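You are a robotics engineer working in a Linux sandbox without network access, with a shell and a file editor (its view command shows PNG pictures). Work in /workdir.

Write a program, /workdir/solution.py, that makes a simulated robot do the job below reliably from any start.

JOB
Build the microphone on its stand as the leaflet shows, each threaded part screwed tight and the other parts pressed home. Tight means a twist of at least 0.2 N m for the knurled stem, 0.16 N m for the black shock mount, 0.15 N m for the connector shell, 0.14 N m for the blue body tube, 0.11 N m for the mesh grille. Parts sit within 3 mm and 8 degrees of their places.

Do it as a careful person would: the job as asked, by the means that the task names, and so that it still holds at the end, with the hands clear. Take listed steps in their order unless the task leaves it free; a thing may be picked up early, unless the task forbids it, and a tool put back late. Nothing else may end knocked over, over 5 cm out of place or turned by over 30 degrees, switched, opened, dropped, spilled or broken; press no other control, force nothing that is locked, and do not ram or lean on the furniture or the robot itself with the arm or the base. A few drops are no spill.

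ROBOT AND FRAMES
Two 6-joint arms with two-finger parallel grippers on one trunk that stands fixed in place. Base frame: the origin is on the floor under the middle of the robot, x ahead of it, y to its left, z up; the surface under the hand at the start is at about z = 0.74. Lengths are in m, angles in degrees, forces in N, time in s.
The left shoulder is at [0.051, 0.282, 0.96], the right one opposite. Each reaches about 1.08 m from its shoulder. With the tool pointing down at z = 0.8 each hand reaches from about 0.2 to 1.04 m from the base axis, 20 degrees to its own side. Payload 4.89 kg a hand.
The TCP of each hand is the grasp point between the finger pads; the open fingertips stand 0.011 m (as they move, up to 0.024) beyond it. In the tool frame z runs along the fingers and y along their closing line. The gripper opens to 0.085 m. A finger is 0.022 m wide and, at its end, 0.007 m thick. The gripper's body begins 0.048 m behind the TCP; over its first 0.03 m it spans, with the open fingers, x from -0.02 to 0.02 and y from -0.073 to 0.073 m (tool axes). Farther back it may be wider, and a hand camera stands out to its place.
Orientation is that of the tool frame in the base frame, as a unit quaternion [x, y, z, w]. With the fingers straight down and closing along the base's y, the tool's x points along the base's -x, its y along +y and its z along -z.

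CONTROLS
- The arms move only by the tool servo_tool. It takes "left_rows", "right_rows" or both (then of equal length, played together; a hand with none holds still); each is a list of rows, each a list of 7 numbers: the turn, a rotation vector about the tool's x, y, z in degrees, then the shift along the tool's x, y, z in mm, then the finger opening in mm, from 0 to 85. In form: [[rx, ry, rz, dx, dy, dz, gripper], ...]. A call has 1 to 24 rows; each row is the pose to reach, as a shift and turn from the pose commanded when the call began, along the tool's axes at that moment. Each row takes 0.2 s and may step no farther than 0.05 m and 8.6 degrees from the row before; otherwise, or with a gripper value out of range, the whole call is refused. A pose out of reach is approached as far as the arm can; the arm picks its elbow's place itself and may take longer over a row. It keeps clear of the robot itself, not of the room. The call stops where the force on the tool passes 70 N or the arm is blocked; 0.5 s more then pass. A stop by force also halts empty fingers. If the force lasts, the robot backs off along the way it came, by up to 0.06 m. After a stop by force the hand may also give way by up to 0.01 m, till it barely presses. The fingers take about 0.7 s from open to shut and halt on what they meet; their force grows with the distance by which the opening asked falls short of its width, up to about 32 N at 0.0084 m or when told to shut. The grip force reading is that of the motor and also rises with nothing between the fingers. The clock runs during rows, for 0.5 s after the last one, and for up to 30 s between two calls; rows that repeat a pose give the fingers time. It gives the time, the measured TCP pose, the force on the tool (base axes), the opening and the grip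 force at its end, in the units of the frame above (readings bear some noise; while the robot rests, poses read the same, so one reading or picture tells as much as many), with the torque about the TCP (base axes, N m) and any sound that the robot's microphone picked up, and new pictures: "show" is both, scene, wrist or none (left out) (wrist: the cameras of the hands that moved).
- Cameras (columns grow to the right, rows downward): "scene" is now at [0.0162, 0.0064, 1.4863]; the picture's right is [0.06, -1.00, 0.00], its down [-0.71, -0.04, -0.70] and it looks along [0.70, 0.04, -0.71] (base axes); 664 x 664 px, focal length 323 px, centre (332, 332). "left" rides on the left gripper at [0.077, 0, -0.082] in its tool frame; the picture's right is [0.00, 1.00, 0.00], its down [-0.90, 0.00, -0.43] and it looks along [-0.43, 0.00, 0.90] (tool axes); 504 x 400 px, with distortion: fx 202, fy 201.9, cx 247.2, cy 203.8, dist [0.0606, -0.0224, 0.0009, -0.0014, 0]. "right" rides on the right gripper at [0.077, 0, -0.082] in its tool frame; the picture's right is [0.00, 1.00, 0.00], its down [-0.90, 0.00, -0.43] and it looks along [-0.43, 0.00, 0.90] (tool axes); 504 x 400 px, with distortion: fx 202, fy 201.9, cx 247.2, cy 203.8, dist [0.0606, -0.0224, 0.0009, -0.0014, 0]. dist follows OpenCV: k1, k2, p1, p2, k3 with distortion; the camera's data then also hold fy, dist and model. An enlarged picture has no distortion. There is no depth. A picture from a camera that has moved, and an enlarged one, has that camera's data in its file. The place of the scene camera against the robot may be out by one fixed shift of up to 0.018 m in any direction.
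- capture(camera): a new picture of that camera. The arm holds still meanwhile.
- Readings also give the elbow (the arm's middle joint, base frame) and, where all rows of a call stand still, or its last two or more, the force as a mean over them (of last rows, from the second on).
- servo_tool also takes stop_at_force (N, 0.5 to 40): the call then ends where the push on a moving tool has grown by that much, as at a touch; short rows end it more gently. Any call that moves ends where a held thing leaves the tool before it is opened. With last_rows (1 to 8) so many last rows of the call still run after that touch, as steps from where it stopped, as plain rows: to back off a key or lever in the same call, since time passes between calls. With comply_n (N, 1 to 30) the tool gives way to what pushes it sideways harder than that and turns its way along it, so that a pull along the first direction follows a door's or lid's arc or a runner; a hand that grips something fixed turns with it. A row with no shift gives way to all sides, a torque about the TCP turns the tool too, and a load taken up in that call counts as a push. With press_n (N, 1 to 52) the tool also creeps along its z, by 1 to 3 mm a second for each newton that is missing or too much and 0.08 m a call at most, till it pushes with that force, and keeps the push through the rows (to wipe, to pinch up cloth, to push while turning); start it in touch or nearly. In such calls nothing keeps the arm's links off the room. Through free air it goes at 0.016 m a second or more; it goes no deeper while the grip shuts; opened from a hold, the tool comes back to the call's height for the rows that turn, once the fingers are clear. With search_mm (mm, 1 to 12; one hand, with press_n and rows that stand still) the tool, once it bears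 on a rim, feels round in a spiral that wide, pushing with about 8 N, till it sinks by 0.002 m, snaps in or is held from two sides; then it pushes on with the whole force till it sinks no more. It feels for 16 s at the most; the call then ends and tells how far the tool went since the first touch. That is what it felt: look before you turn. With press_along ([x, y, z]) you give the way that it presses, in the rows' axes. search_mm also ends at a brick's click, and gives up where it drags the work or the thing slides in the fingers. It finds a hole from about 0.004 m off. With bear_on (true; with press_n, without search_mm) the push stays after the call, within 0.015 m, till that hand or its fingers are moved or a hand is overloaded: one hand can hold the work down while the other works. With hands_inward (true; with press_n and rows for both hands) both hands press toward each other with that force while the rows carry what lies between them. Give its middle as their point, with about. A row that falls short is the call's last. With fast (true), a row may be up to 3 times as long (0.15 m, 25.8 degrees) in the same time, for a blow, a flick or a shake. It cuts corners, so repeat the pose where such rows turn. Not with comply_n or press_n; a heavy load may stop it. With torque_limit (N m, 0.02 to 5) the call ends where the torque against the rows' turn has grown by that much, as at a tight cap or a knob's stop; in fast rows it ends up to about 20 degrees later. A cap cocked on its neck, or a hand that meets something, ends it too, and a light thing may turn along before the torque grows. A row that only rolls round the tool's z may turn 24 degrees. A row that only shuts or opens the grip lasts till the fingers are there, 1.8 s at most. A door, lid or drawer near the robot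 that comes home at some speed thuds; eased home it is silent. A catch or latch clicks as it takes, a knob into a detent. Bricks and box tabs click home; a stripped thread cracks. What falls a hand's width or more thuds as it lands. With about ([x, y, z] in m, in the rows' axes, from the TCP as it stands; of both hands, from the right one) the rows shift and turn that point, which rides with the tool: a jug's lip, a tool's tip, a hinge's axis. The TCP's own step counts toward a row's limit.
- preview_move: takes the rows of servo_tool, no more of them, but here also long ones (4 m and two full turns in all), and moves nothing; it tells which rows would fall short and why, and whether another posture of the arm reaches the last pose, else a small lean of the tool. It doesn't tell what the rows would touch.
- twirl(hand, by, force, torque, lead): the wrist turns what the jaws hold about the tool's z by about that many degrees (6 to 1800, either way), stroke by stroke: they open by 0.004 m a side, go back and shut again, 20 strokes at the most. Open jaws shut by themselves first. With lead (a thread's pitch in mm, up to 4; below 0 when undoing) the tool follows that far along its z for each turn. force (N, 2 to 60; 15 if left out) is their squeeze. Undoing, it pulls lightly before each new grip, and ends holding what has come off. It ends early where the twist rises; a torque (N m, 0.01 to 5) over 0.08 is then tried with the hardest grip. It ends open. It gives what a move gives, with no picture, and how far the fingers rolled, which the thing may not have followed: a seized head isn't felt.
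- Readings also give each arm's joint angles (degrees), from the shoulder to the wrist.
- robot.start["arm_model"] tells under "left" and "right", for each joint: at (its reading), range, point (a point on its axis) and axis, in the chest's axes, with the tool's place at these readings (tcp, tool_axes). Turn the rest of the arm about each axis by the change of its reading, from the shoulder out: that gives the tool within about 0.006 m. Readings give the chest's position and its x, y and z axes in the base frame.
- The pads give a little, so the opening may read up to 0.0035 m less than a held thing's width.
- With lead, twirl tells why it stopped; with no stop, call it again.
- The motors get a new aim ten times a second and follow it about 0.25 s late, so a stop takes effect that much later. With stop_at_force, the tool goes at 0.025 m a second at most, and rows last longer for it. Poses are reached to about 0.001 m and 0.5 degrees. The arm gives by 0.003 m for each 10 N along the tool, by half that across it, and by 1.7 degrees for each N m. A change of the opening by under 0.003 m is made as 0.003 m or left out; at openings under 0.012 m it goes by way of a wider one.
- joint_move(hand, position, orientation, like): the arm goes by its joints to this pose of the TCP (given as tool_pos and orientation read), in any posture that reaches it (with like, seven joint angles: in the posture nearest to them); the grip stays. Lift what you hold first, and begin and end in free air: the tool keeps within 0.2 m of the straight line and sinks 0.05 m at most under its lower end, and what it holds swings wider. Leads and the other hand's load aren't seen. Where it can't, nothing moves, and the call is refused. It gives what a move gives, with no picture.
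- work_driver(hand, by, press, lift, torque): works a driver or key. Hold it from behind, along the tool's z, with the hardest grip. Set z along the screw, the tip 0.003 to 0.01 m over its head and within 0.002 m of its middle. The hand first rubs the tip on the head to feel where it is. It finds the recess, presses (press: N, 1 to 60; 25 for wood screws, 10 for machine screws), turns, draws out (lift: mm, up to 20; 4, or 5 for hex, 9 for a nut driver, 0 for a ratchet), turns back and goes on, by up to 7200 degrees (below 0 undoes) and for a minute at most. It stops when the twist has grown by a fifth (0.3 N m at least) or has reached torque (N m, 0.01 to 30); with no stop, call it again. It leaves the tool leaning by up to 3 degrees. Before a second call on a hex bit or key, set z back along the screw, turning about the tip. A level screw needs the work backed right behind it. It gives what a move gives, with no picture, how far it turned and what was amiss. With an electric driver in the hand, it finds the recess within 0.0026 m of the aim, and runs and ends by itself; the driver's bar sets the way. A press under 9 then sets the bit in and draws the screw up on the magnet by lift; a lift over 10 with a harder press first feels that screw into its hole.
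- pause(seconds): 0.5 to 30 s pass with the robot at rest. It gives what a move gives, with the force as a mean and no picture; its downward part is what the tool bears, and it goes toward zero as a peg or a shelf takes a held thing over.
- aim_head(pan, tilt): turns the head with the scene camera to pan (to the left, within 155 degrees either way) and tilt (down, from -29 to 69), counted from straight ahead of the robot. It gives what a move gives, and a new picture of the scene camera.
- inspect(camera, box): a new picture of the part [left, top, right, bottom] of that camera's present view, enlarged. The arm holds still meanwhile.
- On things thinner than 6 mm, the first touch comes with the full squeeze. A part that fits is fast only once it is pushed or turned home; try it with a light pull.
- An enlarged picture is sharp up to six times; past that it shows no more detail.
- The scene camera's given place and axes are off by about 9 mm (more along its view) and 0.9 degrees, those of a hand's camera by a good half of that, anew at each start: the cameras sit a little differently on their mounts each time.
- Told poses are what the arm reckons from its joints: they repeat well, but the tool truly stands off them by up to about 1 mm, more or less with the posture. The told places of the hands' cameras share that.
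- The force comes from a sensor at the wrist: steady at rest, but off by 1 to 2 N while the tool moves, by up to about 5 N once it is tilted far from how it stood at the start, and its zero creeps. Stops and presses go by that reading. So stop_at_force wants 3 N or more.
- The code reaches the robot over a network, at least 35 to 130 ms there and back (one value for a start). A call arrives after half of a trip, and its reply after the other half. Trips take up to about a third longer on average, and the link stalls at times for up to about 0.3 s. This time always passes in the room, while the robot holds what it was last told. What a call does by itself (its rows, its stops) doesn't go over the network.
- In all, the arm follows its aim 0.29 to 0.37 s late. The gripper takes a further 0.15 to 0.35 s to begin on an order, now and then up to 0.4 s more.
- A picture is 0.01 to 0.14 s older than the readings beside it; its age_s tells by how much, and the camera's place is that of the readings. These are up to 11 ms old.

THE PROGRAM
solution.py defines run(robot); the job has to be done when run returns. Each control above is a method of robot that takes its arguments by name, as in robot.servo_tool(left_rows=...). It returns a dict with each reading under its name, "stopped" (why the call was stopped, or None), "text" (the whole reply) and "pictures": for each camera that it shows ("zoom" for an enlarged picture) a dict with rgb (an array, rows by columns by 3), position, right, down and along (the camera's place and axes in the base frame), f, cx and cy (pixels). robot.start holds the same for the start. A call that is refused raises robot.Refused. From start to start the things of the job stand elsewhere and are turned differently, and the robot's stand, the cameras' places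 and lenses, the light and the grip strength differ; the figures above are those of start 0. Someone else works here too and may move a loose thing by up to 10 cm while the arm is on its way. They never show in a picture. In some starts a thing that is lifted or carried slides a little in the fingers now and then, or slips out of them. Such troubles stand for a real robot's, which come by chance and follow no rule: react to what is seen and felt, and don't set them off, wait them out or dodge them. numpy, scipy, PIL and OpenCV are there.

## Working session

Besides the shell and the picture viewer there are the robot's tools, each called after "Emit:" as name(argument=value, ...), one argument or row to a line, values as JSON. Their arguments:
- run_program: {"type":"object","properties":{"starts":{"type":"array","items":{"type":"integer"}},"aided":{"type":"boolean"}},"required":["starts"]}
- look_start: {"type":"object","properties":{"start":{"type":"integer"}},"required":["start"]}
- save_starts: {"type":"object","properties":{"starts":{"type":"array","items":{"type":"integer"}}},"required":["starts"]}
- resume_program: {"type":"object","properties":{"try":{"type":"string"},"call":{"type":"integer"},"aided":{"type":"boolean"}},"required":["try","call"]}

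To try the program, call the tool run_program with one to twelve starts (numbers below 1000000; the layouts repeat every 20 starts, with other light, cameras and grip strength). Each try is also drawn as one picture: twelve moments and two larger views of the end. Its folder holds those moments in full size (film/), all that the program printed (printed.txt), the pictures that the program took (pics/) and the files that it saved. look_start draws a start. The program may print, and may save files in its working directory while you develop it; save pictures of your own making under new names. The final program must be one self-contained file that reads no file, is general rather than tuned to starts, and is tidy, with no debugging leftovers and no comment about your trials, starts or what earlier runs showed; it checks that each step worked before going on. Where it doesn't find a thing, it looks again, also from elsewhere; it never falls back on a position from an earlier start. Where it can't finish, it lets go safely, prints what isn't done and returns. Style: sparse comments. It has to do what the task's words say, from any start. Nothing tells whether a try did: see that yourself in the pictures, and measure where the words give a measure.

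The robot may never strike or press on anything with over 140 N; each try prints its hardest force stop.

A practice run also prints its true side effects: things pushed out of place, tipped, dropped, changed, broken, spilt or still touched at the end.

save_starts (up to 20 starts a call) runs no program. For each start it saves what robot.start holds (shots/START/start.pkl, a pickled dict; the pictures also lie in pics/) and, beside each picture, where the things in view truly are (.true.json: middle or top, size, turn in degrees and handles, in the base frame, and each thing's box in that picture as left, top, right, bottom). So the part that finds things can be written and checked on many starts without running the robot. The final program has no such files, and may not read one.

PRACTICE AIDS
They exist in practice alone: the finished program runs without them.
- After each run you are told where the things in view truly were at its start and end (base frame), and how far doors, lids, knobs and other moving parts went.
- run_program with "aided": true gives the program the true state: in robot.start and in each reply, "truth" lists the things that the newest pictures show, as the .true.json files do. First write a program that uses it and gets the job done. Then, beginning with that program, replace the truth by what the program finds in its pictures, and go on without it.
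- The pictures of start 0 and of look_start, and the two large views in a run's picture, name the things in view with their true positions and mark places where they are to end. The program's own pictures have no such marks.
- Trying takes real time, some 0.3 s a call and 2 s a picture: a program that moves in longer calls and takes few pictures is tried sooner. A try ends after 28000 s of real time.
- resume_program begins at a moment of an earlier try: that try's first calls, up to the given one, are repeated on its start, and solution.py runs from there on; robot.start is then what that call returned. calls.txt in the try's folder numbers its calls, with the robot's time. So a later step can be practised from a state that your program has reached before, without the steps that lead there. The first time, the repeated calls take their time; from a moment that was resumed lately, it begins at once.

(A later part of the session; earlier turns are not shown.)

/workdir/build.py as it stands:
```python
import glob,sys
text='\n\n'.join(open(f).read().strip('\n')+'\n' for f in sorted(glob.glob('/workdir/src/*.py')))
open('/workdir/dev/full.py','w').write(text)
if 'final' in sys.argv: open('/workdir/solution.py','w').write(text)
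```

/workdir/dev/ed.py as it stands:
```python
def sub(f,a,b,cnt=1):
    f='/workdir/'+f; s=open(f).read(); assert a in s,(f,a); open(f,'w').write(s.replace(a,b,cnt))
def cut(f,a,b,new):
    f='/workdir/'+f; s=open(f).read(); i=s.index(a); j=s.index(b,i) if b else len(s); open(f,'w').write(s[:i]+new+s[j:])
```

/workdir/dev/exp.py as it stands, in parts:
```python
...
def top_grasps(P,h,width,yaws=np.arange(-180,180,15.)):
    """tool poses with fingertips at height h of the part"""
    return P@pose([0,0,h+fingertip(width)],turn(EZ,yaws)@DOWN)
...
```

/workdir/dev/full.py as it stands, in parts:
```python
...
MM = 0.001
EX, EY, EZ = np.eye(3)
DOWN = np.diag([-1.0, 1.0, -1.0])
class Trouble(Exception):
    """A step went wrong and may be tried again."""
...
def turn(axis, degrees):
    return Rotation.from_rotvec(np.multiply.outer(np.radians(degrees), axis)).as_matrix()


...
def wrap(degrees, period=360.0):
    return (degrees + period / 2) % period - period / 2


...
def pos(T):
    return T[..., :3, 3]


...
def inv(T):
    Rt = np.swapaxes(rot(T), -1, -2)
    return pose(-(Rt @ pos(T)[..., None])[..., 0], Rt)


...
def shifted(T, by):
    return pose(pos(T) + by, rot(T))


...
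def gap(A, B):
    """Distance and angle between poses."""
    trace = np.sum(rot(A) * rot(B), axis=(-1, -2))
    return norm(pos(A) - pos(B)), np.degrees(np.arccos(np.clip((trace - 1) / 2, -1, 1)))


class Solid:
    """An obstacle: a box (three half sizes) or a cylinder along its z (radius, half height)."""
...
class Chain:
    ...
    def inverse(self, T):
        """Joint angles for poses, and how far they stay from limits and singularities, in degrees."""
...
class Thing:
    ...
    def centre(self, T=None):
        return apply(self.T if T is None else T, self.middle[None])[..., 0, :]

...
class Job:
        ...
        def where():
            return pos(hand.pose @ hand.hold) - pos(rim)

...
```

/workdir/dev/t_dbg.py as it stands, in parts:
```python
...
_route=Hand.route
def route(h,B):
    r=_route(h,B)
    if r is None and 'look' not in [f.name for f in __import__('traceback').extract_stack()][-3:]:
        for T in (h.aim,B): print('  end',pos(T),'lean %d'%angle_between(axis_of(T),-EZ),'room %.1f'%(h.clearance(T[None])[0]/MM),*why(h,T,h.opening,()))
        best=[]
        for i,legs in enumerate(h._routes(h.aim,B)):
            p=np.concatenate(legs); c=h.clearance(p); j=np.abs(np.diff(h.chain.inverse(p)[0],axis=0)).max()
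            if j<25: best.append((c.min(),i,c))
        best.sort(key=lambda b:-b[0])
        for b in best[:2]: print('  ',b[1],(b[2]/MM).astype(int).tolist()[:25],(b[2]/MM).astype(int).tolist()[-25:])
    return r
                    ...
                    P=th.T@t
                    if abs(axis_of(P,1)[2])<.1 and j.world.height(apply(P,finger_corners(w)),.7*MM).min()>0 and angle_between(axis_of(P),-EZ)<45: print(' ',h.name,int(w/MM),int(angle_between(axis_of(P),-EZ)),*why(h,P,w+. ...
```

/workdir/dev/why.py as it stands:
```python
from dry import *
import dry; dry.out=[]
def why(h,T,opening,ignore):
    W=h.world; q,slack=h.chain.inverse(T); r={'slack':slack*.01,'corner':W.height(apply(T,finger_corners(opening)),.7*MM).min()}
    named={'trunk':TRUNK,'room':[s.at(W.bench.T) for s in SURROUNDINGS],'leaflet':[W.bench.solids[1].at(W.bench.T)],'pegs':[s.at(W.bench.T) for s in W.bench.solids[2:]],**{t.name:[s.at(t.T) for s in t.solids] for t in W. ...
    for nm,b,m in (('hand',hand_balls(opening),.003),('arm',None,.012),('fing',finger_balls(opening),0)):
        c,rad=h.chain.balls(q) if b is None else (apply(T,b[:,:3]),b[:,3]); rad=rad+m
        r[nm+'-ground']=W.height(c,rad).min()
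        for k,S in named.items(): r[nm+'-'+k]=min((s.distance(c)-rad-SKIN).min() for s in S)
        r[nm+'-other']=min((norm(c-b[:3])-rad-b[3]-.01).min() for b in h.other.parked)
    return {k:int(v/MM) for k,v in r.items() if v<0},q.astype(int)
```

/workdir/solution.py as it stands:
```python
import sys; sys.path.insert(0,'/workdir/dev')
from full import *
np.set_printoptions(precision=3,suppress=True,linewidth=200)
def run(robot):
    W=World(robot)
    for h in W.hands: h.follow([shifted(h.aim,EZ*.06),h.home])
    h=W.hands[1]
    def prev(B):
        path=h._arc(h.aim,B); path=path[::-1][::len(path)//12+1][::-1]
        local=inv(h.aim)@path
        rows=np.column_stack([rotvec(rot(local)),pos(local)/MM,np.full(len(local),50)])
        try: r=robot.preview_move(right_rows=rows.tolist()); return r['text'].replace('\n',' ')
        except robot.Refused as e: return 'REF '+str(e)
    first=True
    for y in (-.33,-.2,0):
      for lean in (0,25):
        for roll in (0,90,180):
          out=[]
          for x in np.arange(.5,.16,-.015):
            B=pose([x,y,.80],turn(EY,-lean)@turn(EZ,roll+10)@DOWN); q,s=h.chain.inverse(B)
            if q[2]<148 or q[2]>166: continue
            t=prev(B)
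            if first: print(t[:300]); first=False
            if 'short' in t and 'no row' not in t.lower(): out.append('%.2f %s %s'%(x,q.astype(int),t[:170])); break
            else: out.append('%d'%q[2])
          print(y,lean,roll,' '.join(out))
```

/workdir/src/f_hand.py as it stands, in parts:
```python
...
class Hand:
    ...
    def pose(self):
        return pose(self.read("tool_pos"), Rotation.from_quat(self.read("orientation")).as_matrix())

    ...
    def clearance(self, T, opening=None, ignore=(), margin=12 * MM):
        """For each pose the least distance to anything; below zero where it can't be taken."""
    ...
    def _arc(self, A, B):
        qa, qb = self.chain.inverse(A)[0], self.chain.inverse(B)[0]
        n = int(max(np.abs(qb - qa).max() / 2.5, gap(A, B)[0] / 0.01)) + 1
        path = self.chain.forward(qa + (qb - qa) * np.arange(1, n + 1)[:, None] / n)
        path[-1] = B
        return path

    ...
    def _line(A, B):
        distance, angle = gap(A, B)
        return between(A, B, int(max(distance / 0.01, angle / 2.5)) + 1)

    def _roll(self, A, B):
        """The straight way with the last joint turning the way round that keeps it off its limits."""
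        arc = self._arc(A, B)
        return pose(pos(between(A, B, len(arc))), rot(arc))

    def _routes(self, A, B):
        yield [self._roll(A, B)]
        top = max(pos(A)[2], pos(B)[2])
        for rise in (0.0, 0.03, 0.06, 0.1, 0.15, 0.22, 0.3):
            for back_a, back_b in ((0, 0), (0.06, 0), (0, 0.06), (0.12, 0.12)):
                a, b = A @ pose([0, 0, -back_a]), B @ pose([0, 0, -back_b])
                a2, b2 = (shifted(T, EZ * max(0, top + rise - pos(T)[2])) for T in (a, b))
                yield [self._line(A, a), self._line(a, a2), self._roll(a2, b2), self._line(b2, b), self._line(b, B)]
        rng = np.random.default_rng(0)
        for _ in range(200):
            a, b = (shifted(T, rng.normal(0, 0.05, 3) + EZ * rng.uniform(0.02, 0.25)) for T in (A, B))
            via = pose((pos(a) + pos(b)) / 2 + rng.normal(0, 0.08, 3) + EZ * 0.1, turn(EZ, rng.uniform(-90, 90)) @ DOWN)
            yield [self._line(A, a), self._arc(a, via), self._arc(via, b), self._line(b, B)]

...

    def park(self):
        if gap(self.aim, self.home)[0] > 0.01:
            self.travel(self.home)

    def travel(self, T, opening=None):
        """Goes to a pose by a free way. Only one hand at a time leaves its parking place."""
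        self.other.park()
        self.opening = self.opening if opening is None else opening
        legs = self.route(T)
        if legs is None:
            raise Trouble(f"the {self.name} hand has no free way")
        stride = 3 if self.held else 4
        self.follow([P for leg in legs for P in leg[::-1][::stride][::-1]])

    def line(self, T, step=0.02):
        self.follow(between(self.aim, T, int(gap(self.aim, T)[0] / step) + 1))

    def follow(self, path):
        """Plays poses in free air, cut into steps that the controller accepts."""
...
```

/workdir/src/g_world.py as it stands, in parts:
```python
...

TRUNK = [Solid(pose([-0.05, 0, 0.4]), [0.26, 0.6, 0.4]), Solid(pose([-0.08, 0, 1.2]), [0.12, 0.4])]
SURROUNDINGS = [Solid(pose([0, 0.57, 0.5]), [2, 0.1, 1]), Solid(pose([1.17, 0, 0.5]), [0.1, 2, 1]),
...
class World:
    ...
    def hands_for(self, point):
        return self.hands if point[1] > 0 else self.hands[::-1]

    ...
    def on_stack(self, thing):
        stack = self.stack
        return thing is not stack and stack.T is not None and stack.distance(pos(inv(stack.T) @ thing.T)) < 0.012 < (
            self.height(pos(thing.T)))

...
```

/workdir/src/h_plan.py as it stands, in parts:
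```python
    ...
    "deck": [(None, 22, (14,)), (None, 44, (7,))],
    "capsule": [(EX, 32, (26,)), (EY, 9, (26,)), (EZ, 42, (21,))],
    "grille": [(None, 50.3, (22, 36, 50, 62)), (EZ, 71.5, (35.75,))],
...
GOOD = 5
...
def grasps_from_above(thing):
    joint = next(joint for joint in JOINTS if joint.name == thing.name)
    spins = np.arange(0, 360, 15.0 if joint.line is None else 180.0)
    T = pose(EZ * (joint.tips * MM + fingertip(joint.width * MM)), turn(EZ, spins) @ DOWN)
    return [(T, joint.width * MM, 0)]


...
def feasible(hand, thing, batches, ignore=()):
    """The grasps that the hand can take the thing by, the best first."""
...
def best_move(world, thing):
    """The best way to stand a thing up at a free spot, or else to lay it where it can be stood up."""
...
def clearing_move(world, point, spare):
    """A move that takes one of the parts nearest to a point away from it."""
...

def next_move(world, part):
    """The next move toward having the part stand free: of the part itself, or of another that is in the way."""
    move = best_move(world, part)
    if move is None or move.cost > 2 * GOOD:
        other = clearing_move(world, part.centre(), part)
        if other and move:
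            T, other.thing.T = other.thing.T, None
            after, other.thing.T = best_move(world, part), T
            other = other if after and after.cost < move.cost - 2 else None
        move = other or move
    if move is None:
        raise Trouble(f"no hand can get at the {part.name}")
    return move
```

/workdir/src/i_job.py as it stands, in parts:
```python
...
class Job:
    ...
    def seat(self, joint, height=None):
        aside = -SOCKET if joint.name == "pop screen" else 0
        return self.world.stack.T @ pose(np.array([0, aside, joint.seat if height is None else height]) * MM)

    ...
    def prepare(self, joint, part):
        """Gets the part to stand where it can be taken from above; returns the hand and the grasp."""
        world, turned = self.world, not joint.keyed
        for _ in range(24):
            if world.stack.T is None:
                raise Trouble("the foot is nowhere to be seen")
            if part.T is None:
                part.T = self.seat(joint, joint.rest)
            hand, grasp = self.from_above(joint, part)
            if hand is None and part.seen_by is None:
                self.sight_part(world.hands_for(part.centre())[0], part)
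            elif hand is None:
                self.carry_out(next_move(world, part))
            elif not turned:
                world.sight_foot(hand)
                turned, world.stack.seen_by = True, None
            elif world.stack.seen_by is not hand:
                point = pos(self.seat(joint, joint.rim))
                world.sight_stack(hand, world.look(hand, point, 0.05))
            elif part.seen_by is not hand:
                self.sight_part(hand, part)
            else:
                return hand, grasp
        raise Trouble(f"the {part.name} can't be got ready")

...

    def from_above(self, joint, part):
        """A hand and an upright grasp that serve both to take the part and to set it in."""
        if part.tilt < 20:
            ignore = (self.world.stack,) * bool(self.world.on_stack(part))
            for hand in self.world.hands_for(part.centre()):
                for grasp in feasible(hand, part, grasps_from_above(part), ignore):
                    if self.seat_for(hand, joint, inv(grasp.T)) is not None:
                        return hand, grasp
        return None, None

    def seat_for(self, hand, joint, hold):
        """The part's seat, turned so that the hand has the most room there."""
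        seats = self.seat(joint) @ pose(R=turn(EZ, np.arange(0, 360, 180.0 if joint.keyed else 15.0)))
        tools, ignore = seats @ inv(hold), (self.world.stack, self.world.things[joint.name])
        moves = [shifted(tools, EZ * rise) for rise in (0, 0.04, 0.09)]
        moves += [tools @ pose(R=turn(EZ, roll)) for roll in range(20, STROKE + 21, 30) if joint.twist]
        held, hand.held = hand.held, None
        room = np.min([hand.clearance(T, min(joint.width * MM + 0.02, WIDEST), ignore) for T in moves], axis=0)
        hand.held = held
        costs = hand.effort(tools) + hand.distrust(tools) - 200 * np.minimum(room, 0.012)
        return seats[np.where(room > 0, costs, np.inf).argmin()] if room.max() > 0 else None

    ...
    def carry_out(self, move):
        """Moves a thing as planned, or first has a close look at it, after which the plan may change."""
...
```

```bash
cd /workdir/dev; cat > /tmp/e1.py <<'EOF'
from ed import *
cut('src/f_hand.py','    def _routes(self, A, B):','    def park(self):','''    def _routes(self, A, B, detours):
        yield [self._roll(A, B)]
        top = max(pos(A)[2], pos(B)[2])
        for rise in (0.0, 0.03, 0.06, 0.1, 0.15, 0.22, 0.3):
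            for back_a, back_b in ((0, 0), (0.06, 0), (0, 0.06), (0.06, 0.06), (0.12, 0.12)):
                a, b = A @ pose([0, 0, -back_a]), B @ pose([0, 0, -back_b])
                a2, b2 = (shifted(T, EZ * max(0, top + rise - pos(T)[2])) for T in (a, b))
                yield [self._line(A, a), self._line(a, a2), self._roll(a2, b2), self._line(b2, b), self._line(b, B)]
        rng = np.random.default_rng(0)
        for _ in range(detours):
            a, b = (shifted(T, rng.normal(0, 0.05, 3) + EZ * rng.uniform(0.02, 0.25)) for T in (A, B))
            via = pose((pos(a) + pos(b)) / 2 + rng.normal(0, 0.08, 3) + EZ * 0.1, turn(EZ, rng.uniform(-90, 90)) @ DOWN)
            yield [self._line(A, a), self._arc(a, via), self._arc(via, b), self._line(b, B)]

    def route(self, B, narrow=True):
        """The legs of a free way to B, or None. Near its ends a way needs no more room than they have."""
        ends = np.stack([self.aim, B])
        rooms = self.clearance(ends)
        for margin, detours in ((0.014, 20), (0.002, 200))[:(rooms[1] > -0.012) * (1 + narrow)]:
            for legs in self._routes(*ends, detours):
                path = np.concatenate(legs)
                wanted = np.full(len(path), margin)
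                for T, room in zip(ends, rooms):
                    distance, angle = gap(path, T)
                    wanted = np.minimum(wanted, room - 2 * MM + 7 * margin * (distance + angle * MM))
                jumps = np.abs(np.diff(self.chain.inverse(np.concatenate([ends[:1], path]))[0], axis=0))
                if jumps.max() < 25 and all(np.all(self.clearance(path[k]) >= wanted[k])
                                            for k in (slice(None, None, 5), slice(None))):
                    return legs
        return None

''')
cut('src/f_hand.py','        stride = 3 if self.held else 4','    def line(','''        for_speed = []
        for leg in legs:
            paces = np.cumsum(np.where(self.clearance(leg) < 0.012, 0.6, 0.33 if self.held else 0.25)[::-1])[::-1]
            for_speed += list(leg[np.diff(np.ceil(paces), append=0) != 0])
        self.follow(for_speed)

''')
sub('src/f_hand.py','for_speed','path',3)
sub('src/g_world.py','Solid(pose([-0.08, 0, 1.2]), [0.12, 0.4])]','Solid(pose([-0.02, 0, 1.2]), [0.04, 0.4]),\n         Solid(pose([-0.02, 0, 1.5]), [0.08, 0.06])]')
sub('dev/t_dbg.py','def route(h,B):\n    r=_route(h,B)','def route(h,B,*a):\n    r=_route(h,B,*a)')
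sub('dev/t_dbg.py','h._routes(h.aim,B)','h._routes(h.aim,B,100)')
EOF
python /tmp/e1.py; cd ..; python build.py; cd dev; (OMP_NUM_THREADS=1 python t_dbg.py 0 1 8 11 > /tmp/a.txt 2>&1 &) ; OMP_NUM_THREADS=1 python t_dbg.py 2 7 12 19 2>&1 | cut -c1-260 | head -50; sleep 20; cut -c1-260 /tmp/a.txt | head -50
```

```text
2
  end [ 0.332 -0.357  0.836] lean 0 room 16.0 {} [-15 -16 153 137  90 104]
  end [ 0.33  -0.357  0.818] lean 5 room 16.6 {} [-14  -9 151 136  91 164]
   114 [19, 20, 20, 20, 20, 20, 20, 20, 20, 20, 20, 20, 20, 20, 20, 20, 20, 20, 20, 20, 20, 20, 20, 20, 20] [20, 20, 20, 20, 20, 20, 20, 20, 20, 20, 20, 20, 20, 20, 20, 20, 20, 20, 20, 17, 14, 13, 13, 14, 16]
   191 [16, 17, 17, 18, 19, 19, 20, 20, 20, 20, 20, 20, 20, 20, 20, 20, 20, 20, 20, 20, 17, 13, 10, 7, 5] [20, 20, 20, 20, 20, 20, 20, 20, 20, 20, 20, 20, 20, 20, 20, 20, 20, 20, 20, 20, 20, 20, 20, 20, 16]
circuit board the right hand has no free way
7
  end [ 0.522 -0.057  0.817] lean 59 room 5.6 {} [ 42  73  25  41 113 -14]
  end [0.38 0.4  1.33] lean 0 room 20.0 {} [-21 -19  76  57  90 -21]
   220 [5, 4, 6, 10, 13, 20, 20, 20, 20, 20, 20, 20, 20, 20, 20, 5, 20, 20, 20, 20, 20, 20, 20, 20, 20] [20, 20, 20, 20, 20, 20, 20, 20, 20, 20, 20, 20, 20, 20, 20, 20, 20, 20, 20, 20, 20, 20, 20, 20, 20]
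   131 [5, 4, 5, 8, 11, 17, 20, 20, 20, 20, 20, 20, 20, 20, 20, 20, 20, 20, 20, 20, 20, 20, 20, 20, 20] [20, 20, 20, 20, 20, 20, 20, 20, 20, 20, 20, 20, 20, 20, 20, 20, 20, 20, 20, 20, 20, 20, 20, 20, 20]
tube the left hand has no free way
12
  end [0.529 0.113 0.822] lean 49 room -0.4 {'fing-tube': 0} [  52   47   88  144  139 -101]
  end [ 0.38 -0.4   1.33] lean 0 room 20.0 {} [-21 -19  76  57  90 -21]
   58 [0, 0, 3, 5, 4, 3, 2, 2, 1, 0, 0, 0, 0, 0, 0, 0, 0, 0, 0, 1, 1, 1, 2, 2, 3] [20, 20, 20, 20, 20, 20, 20, 20, 20, 20, 20, 20, 20, 20, 20, 20, 20, 20, 20, 20, 20, 20, 20, 20, 20]
   1 [0, 0, 0, 3, 6, 5, 4, 3, 2, 2, 1, 1, 1, 1, 1, 1, 1, 1, 1, 1, 2, 2, 2, 3, 3] [20, 20, 20, 20, 20, 20, 20, 20, 20, 20, 20, 20, 20, 20, 20, 20, 20, 20, 20, 20, 20, 20, 20, 20, 20]
tube the right hand has no free way
19
  pop left {} [ 52  50  36  87  90 -37]
  pop left {} [ 52  50  36  87  90 142]
  pop right {} [ -3 -10 120 109  90  86]
  pop right {} [ -3 -10 120 109  90 -93]
0
  end [ 0.465 -0.203  0.816] lean 39 room 9.3 {} [ 35  49  72 103  53  61]
  end [ 0.668 -0.176  0.826] lean 50 room 17.9 {} [ 31  53  87 189  75 -12]
   53 [10, 12, 14, 17, 19, 17, 13, 11, 12, 12, 13, 15, 16, 13, 11, 10, 10, 11, 13, 17, 20, 20, 20, 20, 20] [20, 20, 20, 20, 20, 20, 20, 20, 20, 20, 20, 20, 20, 20, 20, 20, 20, 20, 20, 20, 20, 20, 20, 20, 17]
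   180 [10, 11, 10, 9, 8, 9, 11, 14, 18, 20, 20, 20, 20, 20, 20, 20, 20, 20, 20, 20, 20, 20, 20, 20, 20] [20, 20, 20, 20, 20, 20, 20, 20, 20, 20, 20, 20, 20, 20, 20, 20, 20, 20, 20, 20, 20, 20, 20, 20, 17]
damper the left hand has no free way
1
  end [ 0.374 -0.371  0.809] lean 19 room 15.5 {} [-31  -3 150 136  72 -62]
  end [ 0.351 -0.372  0.822] lean 1 room 9.7 {} [-19 -10 154 144  88 -60]
   44 [15, 15, 15, 16, 19, 20, 20, 20, 20, 20, 20, 20, 20, 17, 13, 10, 14, 17, 20, 20, 20, 20, 20, 20, 20] [15, 14, 15, 15, 16, 17, 17, 18, 19, 20, 20, 20, 20, 20, 20, 19, 18, 18, 17, 20, 20, 20, 16, 13, 9]
   197 [20, 20, 20, 20, 20, 20, 20, 20, 20, 20, 20, 20, 20, 20, 20, 20, 20, 20, 20, 20, 20, 20, 20, 18, 17] [18, 19, 20, 20, 20, 20, 20, 20, 20, 20, 20, 20, 20, 20, 20, 20, 20, 20, 20, 20, 20, 16, 12, 10, 9]
circuit board the right hand has no free way
8
  pop left {'slack': -120, 'arm-trunk': -29, 'arm-other': -9} [ 63  70   0  70  90 -23]
  pop left {'slack': -120, 'arm-trunk': -29, 'arm-other': -9} [ 63  70   0  70  90 156]
  pop right {'arm-trunk': -32} [-36 -30 132 101  90  50]
  pop right {'arm-trunk': -32} [ -36  -30  132  101   90 -129]
11
  pop left {'slack': -120, 'arm-trunk': -26, 'arm-other': -16} [ 62  70   0  70  90 -27]
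  pop left {'slack': -120, 'arm-trunk': -26, 'arm-other': -16} [ 62  70   0  70  90 152]
  pop right {'arm-trunk': -30} [-34 -30 131 101  90  55]
  pop right {'arm-trunk': -30} [ -34  -30  131  101   90 -124]Traceback (most recent call last):
  File "/tmp/e1.py", line 1, in <module>
    from ed import *
ModuleNotFoundError: No module named 'ed'
```

```bash
cd /workdir/dev; PYTHONPATH=. python /tmp/e1.py; cd ..; python build.py; cd dev; (OMP_NUM_THREADS=1 python t_dbg.py 0 1 8 11 > /tmp/a.txt 2>&1 &) ; OMP_NUM_THREADS=1 python t_dbg.py 2 7 12 2>&1 | cut -c1-260 | head -50; sleep 45; cut -c1-260 /tmp/a.txt | head -50
```

```text
2
  pop left {} [ 52  42  51  93  90 -41]
  pop left {} [ 52  42  51  93  90 138]
  pop right {} [  1 -13 122 108  90  95]
  pop right {} [  1 -13 122 108  90 -84]
7
  pop left {'arm-trunk': -7, 'arm-other': -37} [ 60  55  27  83  90 -26]
  pop left {'arm-trunk': -7, 'arm-other': -37} [ 60  55  27  83  90 153]
  pop right {} [-18 -31 132 101  90  68]
  pop right {} [ -18  -31  132  101   90 -111]
12
  pop left {'slack': -120} [ 50  69   0  69  90 -39]
  pop left {'slack': -120} [ 50  69   0  69  90 140]
  pop right {} [ -7  -3 114 110  90  82]
  pop right {} [ -7  -3 114 110  90 -97]
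```

```bash
sleep 10; cut -c1-260 /tmp/a.txt | head -50; cd /workdir/dev; timeout 500 python t_dbg.py 17 2>&1 | cut -c1-200 | head -40
```

```text
0
  pop left {} [ 46  49  39  88  90 -44]
  pop left {} [ 46  49  39  88  90 135]
  pop right {} [  3   0 110 110  90  94]
  pop right {} [  3   0 110 110  90 -85]
1
  pop left {'arm-other': -11} [ 54  47  42  89  90 -37]
  pop left {'arm-other': -11} [ 54  47  42  89  90 142]
  pop right {} [ -4 -15 123 107  90  87]
  pop right {} [ -4 -15 123 107  90 -92]
8
  pop left {'slack': -120, 'arm-trunk': -8, 'arm-other': -9} [ 63  70   0  70  90 -23]
  pop left {'slack': -120, 'arm-trunk': -8, 'arm-other': -9} [ 63  70   0  70  90 156]
  pop right {} [-36 -30 132 101  90  50]
  pop right {} [ -36  -30  132  101   90 -129]
11
  pop left {'slack': -120, 'arm-trunk': -5, 'arm-other': -16} [ 62  70   0  70  90 -27]
  pop left {'slack': -120, 'arm-trunk': -5, 'arm-other': -16} [ 62  70   0  70  90 152]
  pop right {} [-34 -30 131 101  90  55]
  pop right {} [ -34  -30  131  101   90 -124]
17
capsule no hand can get at the capsule
  left 32 4 {'hand-pop screen': -16, 'arm-trunk': -15, 'arm-pop screen': -30} [ 63  66  40 109  94  64]
  left 32 4 {'hand-pop screen': -42, 'arm-pop screen': -57} [ 60  69  34 100  85  61]
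  left 32 4 {'hand-pop screen': -42, 'arm-pop screen': -57} [  60   69   34  100   85 -118]
  left 32 4 {'hand-pop screen': -16, 'arm-trunk': -15, 'arm-pop screen': -30} [  63   66   40  109   94 -115]
  left 32 34 {'hand-trunk': -14, 'arm-trunk': -71, 'arm-pop screen': -6, 'arm-other': -88} [ 71  66  50 128 123  68]
  left 32 25 {'arm-trunk': -53, 'arm-pop screen': -10, 'arm-other': -52} [ 68  65  48 122 113  67]
  left 32 14 {'arm-trunk': -33, 'arm-pop screen': -12, 'arm-other': -10} [ 65  65  44 115 103  66]
  left 32 4 {'hand-pop screen': -24, 'arm-trunk': -11, 'arm-pop screen': -38} [ 63  66  39 108  94  64]
  left 32 4 {'hand-pop screen': -42, 'arm-pop screen': -56} [ 60  69  32 100  85  61]
  left 32 35 {'slack': -120, 'hand-pop screen': -17, 'arm-pop screen': -10} [  54   86    0   64   61 -130]
  left 32 24 {'slack': -23, 'hand-pop screen': -16, 'arm-pop screen': -31} [  56   80    9   76   69 -125]
  left 32 14 {'hand-pop screen': -32, 'arm-pop screen': -44} [  58   72   26   91   77 -121]
  left 32 4 {'hand-pop screen': -40, 'arm-pop screen': -55} [  61   68   35  101   85 -117]
  left 32 4 {'hand-pop screen': -7, 'arm-trunk': -19, 'arm-pop screen': -22} [  64   65   41  109   94 -114]
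  left 32 4 {'hand-pop screen': -7, 'arm-trunk': -19, 'arm-pop screen': -22} [ 64  65  41 109  94  65]
  left 32 4 {'hand-pop screen': -40, 'arm-pop screen': -55} [ 61  68  35 101  85  62]
  left 32 14 {'hand-pop screen': -32, 'arm-pop screen': -44} [58 72 26 91 77 58]
  left 32 25 {'slack': -23, 'hand-pop screen': -16, 'arm-pop screen': -31} [56 80  9 76 69 54]
  left 32 34 {'slack': -120, 'hand-pop screen': -17, 'arm-pop screen': -10} [54 86  0 64 61 49]
  left 32 4 {'hand-pop screen': -42, 'arm-pop screen': -56} [  60   69   32  100   85 -118]
  left 32 4 {'hand-pop screen': -24, 'arm-trunk': -11, 'arm-pop screen': -38} [  63   66   39  108   94 -115]
  left 32 14 {'arm-trunk': -33, 'arm-pop screen': -12, 'arm-other': -10} [  65   65   44  115  103 -113]
  left 32 25 {'hand-pop screen': -4, 'arm-trunk': -53, 'arm-pop screen': -10, 'arm-other': -52} [  68   65   48  122  113 -112]
  left 32 34 {'hand-pop screen': -4, 'arm-trunk': -71, 'arm-pop screen': -6, 'arm-other': -88} [  71   66   50  128  123 -111]
  left 32 44 {'arm-trunk': -86, 'arm-other': -94} [  73   68   51  134  132 -111]
  left 42 4 {'hand-pop screen': -33, 'arm-pop screen': -48} [ 61  70  30  99  85 -27]
  left 42 11 {'hand-pop screen': -46, 'arm-pop screen': -65} [ 60  62  49 118  80 -28]
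  left 42 11 {'slack': -120, 'hand-pop screen': -17, 'arm-foot': -9, 'arm-pop screen': -31} [ 62  84   0  73  90 152]
  left 42 4 {'hand-pop screen': -46, 'arm-pop screen': -64} [ 60  66  38 103  85 151]
  left 42 4 {'hand-pop screen': -46, 'arm-pop screen': -64} [ 60  66  38 103  85 -28]
  left 42 11 {'slack': -120, 'hand-pop screen': -17, 'arm-foot': -9, 'arm-pop screen': -31} [ 62  84   0  73  90 -27]
  left 42 4 {'hand-pop screen': -33, 'arm-pop screen': -48} [ 61  70  30  99  85 152]
  left 42 11 {'hand-pop screen': -46, 'arm-pop screen': -65} [ 60  62  49 118  80 151]
  right 32 4 {'slack': -36, 'hand-pop screen': -16, 'arm-pop screen': -30} [-29   1 161 166  87 -29]
  right 32 4 {'hand-pop screen': -42, 'arm-pop screen': -57} [-24   2 153 151  92 -25]
  right 32 4 {'hand-pop screen': -42, 'arm-pop screen': -57} [-24   2 153 151  92 154]
  right 32 4 {'slack': -36, 'hand-pop screen': -16, 'arm-pop screen': -30} [-29   1 161 166  87 150]
  right 32 34 {'slack': -458, 'hand-trunk': -14, 'arm-ground': -191, 'arm-trunk': -254} [ -67 -140  175   48   57  -64]
```

```bash
cd /workdir/dev; python - <<'EOF'
from ed import *
sub('src/h_plan.py','''(EY, 9, (26,)), (EZ, 42, (21,))],''','''(EY, 9, (26,)), (EZ, 42, (21,)),
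                *((turn(EY, angle) @ EX, 32, (26,)) for angle in (-40, -20, 20, 40))],''')
sub('dev/t_dbg.py',"<45: print(' ',h.name","<65 and sum(why(h,P,w+.006,(th,))[0].values())>-25: print(' ',h.name")
EOF
cd ..; python build.py; cd dev; timeout 500 python t_dbg.py 17 2>&1 | cut -c1-200 | head -40
```

```text
17
  pop left {'arm-trunk': 0, 'arm-other': -39} [ 59  53  31  85  90 -30]
  pop left {'arm-trunk': 0, 'arm-other': -39} [ 59  53  31  85  90 149]
  pop right {} [-14 -27 130 102  90  75]
  pop right {} [ -14  -27  130  102   90 -104]
```

```bash
cd /workdir/dev; python - <<'EOF'
from ed import *
sub('src/i_job.py','''                self.carry_out(next_move(world, part))
''','''                self.carry_out(self.next_move(joint, part))
''')
cut('src/i_job.py','    def from_above(self','    def seat_for(','''    def top_grasps(self, part):
        ignore = (self.world.stack,) * bool(self.world.on_stack(part))
        for hand in self.world.hands_for(part.centre()) if part.tilt < 20 else ():
            yield from ((hand, grasp) for grasp in feasible(hand, part, grasps_from_above(part), ignore))

    def from_above(self, joint, part):
        """A hand and an upright grasp that serve both to take the part and to set it in."""
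        return next(((hand, grasp) for hand, grasp in self.top_grasps(part)
                     if self.seat_for(hand, joint, inv(grasp.T)) is not None), (None, None))

    def next_move(self, joint, part):
        """The next move toward building a part in: of the part itself, or of another that is in the way."""
        world, move = self.world, None
        if any(self.top_grasps(part)):
            move = clearing_move(world, pos(self.seat(joint)), part)
        elif part.name == "pop screen":
            move = clearing_move(world, pos(part.T), part)
        move = move or (freeing_move(world, part) if part.name != "pop screen" else None)
        if move is None:
            raise Trouble(f"no hand can get at the {part.name}")
        return move

''')
cut('src/h_plan.py','def next_move(',None,'''def freeing_move(world, part):
    """A move of the part itself, or of a neighbour if that makes it much easier."""
    move = best_move(world, part)
    if move is None or move.cost > 2 * GOOD:
        other = clearing_move(world, part.centre(), part)
        if other and move:
            T, other.thing.T = other.thing.T, None
            after, other.thing.T = best_move(world, part), T
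            other = other if after and after.cost < move.cost - 2 else None
        move = other or move
    return move
''')
EOF
cd ..; python build.py; cat > solution.py <<'EOF'
import sys; sys.path.insert(0,'/workdir/dev'); import wrap
def run(robot): wrap.run(robot,verbose=True)
EOF
cd dev; (OMP_NUM_THREADS=1 nice -n 19 python dry.py 20 21 22 23 24 25 26 27 28 29 30 31 32 33 34 35 36 37 38 39 > /tmp/dry1.txt 2>&1 &)
```

```text
(no output)
```

Emit:
run_program(
  starts=[18,0,5,3],
  aided=true,
)

```text
start 18: the program ran to its end; ended at 1281 s after 598 calls; force stops 0; side effects: none; picture: runs/045_start18/film.png
truly, at the start (base frame, m): heavy round stand foot middle [0.584, -0.002, 0.772], turned -90.0 degrees; red rubber damper middle [0.401, -0.035, 0.757], turned 9.0 degrees; knurled stem middle [0.562, 0.279, 0.765], turned -149.0 degrees; black shock mount middle [0.478, 0.254, 0.767], turned -167.0 degrees; connector shell middle [0.496, 0.352, 0.774], turned 5.0 degrees; copper output transformer middle [0.61, 0.348, 0.764], turned 25.0 degrees; green circuit board middle [0.425, -0.35, 0.757], turned -72.0 degrees; blue body tube middle [0.578, -0.161, 0.776], turned 96.0 degrees; cream capsule deck middle [0.719, -0.333, 0.766], turned -37.0 degrees; gold microphone capsule middle [0.58, -0.308, 0.758], turned 107.0 degrees; mesh grille middle [0.632, -0.365, 0.777], turned -175.0 degrees; pop screen middle [0.467, -0.301, 0.878], turned -90.0 degrees; microphone work board middle [0.659, -0.002, 0.754], turned -90.0 degrees; microphone leaflet middle [0.82, -0.003, 0.885], turned -90.0 degrees
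truly, at the end (base frame, m): heavy round stand foot middle [0.584, -0.002, 0.772], turned -90.0 degrees; red rubber damper middle [0.584, -0.001, 0.777], turned -21.0 degrees; black shock mount middle [0.584, -0.002, 0.826], turned -166.0 degrees; connector shell middle [0.584, -0.002, 0.847], turned -2.0 degrees; copper output transformer middle [0.584, -0.002, 0.873], turned -88.0 degrees; green circuit board middle [0.424, -0.35, 0.757], turned -73.0 degrees; blue body tube middle [0.582, -0.16, 0.776], turned 3.0 degrees; cream capsule deck middle [0.719, -0.333, 0.766], turned -37.0 degrees; gold microphone capsule middle [0.581, -0.308, 0.758], turned 108.0 degrees; mesh grille middle [0.632, -0.362, 0.777], turned 99.0 degrees; pop screen middle [0.467, -0.301, 0.878], turned -90.0 degrees; microphone work board middle [0.659, -0.002, 0.754], turned -90.0 degrees; microphone leaflet middle [0.82, -0.003, 0.885], turned -90.0 degrees
stem: the stem slipped out of the fingers
transformer: the left hand fell short
transformer: the right hand fell short
transformer: the right hand fell short
transformer: the right hand fell short
left: ['transformer', 'circuit board', 'tube', 'deck', 'capsule', 'grille', 'pop screen'] 598 calls

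start 0: the program ran to its end; ended at 1414 s after 637 calls; force stops 0; side effects: none; picture: runs/045_start0/film.png
truly, at the start (base frame, m): heavy round stand foot middle [0.625, 0.012, 0.772], turned -5.0 degrees; red rubber damper middle [0.658, 0.169, 0.757], turned -4.0 degrees; knurled stem middle [0.477, 0.186, 0.765], turned -162.0 degrees; black shock mount middle [0.491, 0.304, 0.767], turned -135.0 degrees; connector shell middle [0.609, 0.305, 0.774], turned 60.0 degrees; copper output transformer middle [0.721, 0.213, 0.764], turned -10.0 degrees; green circuit board middle [0.451, 0.027, 0.757], turned -91.0 degrees; blue body tube middle [0.461, -0.206, 0.776], turned 32.0 degrees; cream capsule deck middle [0.678, -0.317, 0.766], turned -129.0 degrees; gold microphone capsule middle [0.47, -0.3, 0.758], turned 160.0 degrees; mesh grille middle [0.546, -0.158, 0.777], turned 49.0 degrees; pop screen middle [0.521, -0.261, 0.878], turned -91.0 degrees; microphone work board middle [0.718, 0.035, 0.754], turned -91.0 degrees; microphone leaflet middle [0.88, 0.031, 0.885], turned -91.0 degrees
truly, at the end (base frame, m): heavy round stand foot middle [0.625, 0.012, 0.772], turned -5.0 degrees; red rubber damper middle [0.626, 0.013, 0.777], turned -9.0 degrees; black shock mount middle [0.625, 0.012, 0.826], turned -140.0 degrees; connector shell middle [0.625, 0.012, 0.847], turned 8.0 degrees; copper output transformer middle [0.625, 0.012, 0.873], turned -6.0 degrees; green circuit board middle [0.451, 0.027, 0.757], turned -91.0 degrees; blue body tube middle [0.675, -0.186, 0.795], turned 135.0 degrees; cream capsule deck middle [0.678, -0.317, 0.766], turned -129.0 degrees; gold microphone capsule middle [0.47,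 -0.3, 0.758], turned 161.0 degrees; mesh grille middle [0.543, -0.156, 0.777], turned 134.0 degrees; pop screen middle [0.521, -0.261, 0.878], turned -91.0 degrees; microphone work board middle [0.718, 0.035, 0.754], turned -91.0 degrees; microphone leaflet middle [0.88, 0.031, 0.885], turned -91.0 degrees
transformer: the left hand fell short
transformer: the left hand fell short
transformer: the left hand fell short
transformer: the left hand fell short
transformer: the left hand fell short
left: ['transformer', 'circuit board', 'tube', 'deck', 'capsule', 'grille', 'pop screen'] 637 calls

start 5: the program ran to its end; ended at 1544 s after 635 calls; force stops 0; side effects: none; picture: runs/045_start5/film.png
truly, at the start (base frame, m): heavy round stand foot middle [0.493, 0.03, 0.772], turned -92.0 degrees; red rubber damper middle [0.313, -0.053, 0.757], turned 176.0 degrees; knurled stem middle [0.498, 0.142, 0.765], turned -106.0 degrees; black shock mount middle [0.448, 0.38, 0.767], turned 16.0 degrees; connector shell middle [0.593, 0.261, 0.774], turned 148.0 degrees; copper output transformer middle [0.339, 0.042, 0.764], turned 67.0 degrees; green circuit board middle [0.48, -0.348, 0.757], turned -136.0 degrees; blue body tube middle [0.559, -0.282, 0.776], turned -13.0 degrees; cream capsule deck middle [0.321, -0.178, 0.766], turned -156.0 degrees; gold microphone capsule middle [0.487, -0.107, 0.758], turned 126.0 degrees; mesh grille middle [0.307, -0.258, 0.777], turned 117.0 degrees; pop screen middle [0.369, -0.267, 0.878], turned -92.0 degrees; microphone leaflet middle [0.729, 0.023, 0.885], turned -92.0 degrees; microphone work board middle [0.568, 0.028, 0.754], turned -92.0 degrees
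truly, at the end (base frame, m): heavy round stand foot middle [0.492, 0.03, 0.772], turned -92.0 degrees; red rubber damper middle [0.493, 0.029, 0.777], turned -171.0 degrees; knurled stem middle [0.492, 0.03, 0.801], turned 64.0 degrees; black shock mount middle [0.492, 0.03, 0.826], turned -1.0 degrees; connector shell middle [0.492, 0.03, 0.847], turned 104.0 degrees; copper output transformer middle [0.492, 0.03, 0.873], turned 89.0 degrees; green circuit board middle [0.48, -0.348, 0.757], turned -136.0 degrees; blue body tube middle [0.56, -0.278, 0.776], turned 74.0 degrees; cream capsule deck middle [0.321, -0.178, 0.766], turned -156.0 degrees; gold microphone capsule middle [0.487, -0.107, 0.758], turned 127.0 degrees; mesh grille middle [0.374, 0.131, 0.788], turned -10.0 degrees; pop screen middle [0.369, -0.267, 0.878], turned -92.0 degrees; microphone work board middle [0.568, 0.028, 0.754], turned -92.0 degrees; microphone leaflet middle [0.729, 0.023, 0.885], turned -92.0 degrees
transformer: the left hand fell short
transformer: the left hand fell short
transformer: the left hand fell short
transformer: the left hand fell short
transformer: the left hand fell short
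left: ['transformer', 'circuit board', 'tube', 'deck', 'capsule', 'grille', 'pop screen'] 635 calls

start 3: the program ran to its end; ended at 1703 s after 633 calls; force stops 0; side effects: studio mic circuit on the floor; picture: runs/045_start3/film.png
truly, at the start (base frame, m): heavy round stand foot middle [0.51, 0.07, 0.772], turned -9.0 degrees; red rubber damper middle [0.702, 0.1, 0.757], turned -114.0 degrees; knurled stem middle [0.484, 0.395, 0.765], turned -157.0 degrees; black shock mount middle [0.601, 0.417, 0.767], turned -14.0 degrees; connector shell middle [0.665, 0.251, 0.774], turned -80.0 degrees; copper output transformer middle [0.578, 0.214, 0.764], turned 18.0 degrees; green circuit board middle [0.428, -0.075, 0.75], turned 46.0 degrees; blue body tube middle [0.596, -0.235, 0.776], turned 116.0 degrees; cream capsule deck middle [0.642, -0.17, 0.766], turned 164.0 degrees; gold microphone capsule middle [0.455, -0.171, 0.758], turned -5.0 degrees; mesh grille middle [0.733, -0.29, 0.777], turned 180.0 degrees; pop screen middle [0.513, -0.252, 0.878], turned -90.0 degrees; microphone work board middle [0.702, 0.049, 0.754], turned -90.0 degrees; microphone leaflet middle [0.864, 0.05, 0.885], turned -90.0 degrees
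truly, at the end (base frame, m): heavy round stand foot middle [0.51, 0.07, 0.772], turned -9.0 degrees; red rubber damper middle [0.51, 0.07, 0.777], turned -124.0 degrees; knurled stem middle [0.51, 0.07, 0.801], turned -166.0 degrees; black shock mount middle [0.51, 0.07, 0.826], turned -77.0 degrees; connector shell middle [0.51, 0.07, 0.847], turned -106.0 degrees; copper output transformer middle [0.51, 0.07, 0.873], turned -9.0 degrees; green circuit board middle [0.339, -0.187, 0.005], turned -143.0 degrees; blue body tube middle [0.596, -0.235, 0.776], turned 116.0 degrees; cream capsule deck middle [0.642, -0.17, 0.766], turned 164.0 degrees; gold microphone capsule middle [0.455, -0.171, 0.758], turned -5.0 degrees; mesh grille middle [0.732, -0.29, 0.777], turned 180.0 degrees; pop screen middle [0.513, -0.252, 0.878], turned -90.0 degrees; microphone work board middle [0.702, 0.049, 0.754], turned -90.0 degrees; microphone leaflet middle [0.864, 0.049, 0.885], turned -90.0 degrees
stem: the stem slipped out of the fingers
transformer: the left hand fell short
transformer: the left hand fell short
transformer: the left hand fell short
transformer: the left hand fell short
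left: ['transformer', 'circuit board', 'tube', 'deck', 'capsule', 'grille', 'pop screen'] 633 calls
```

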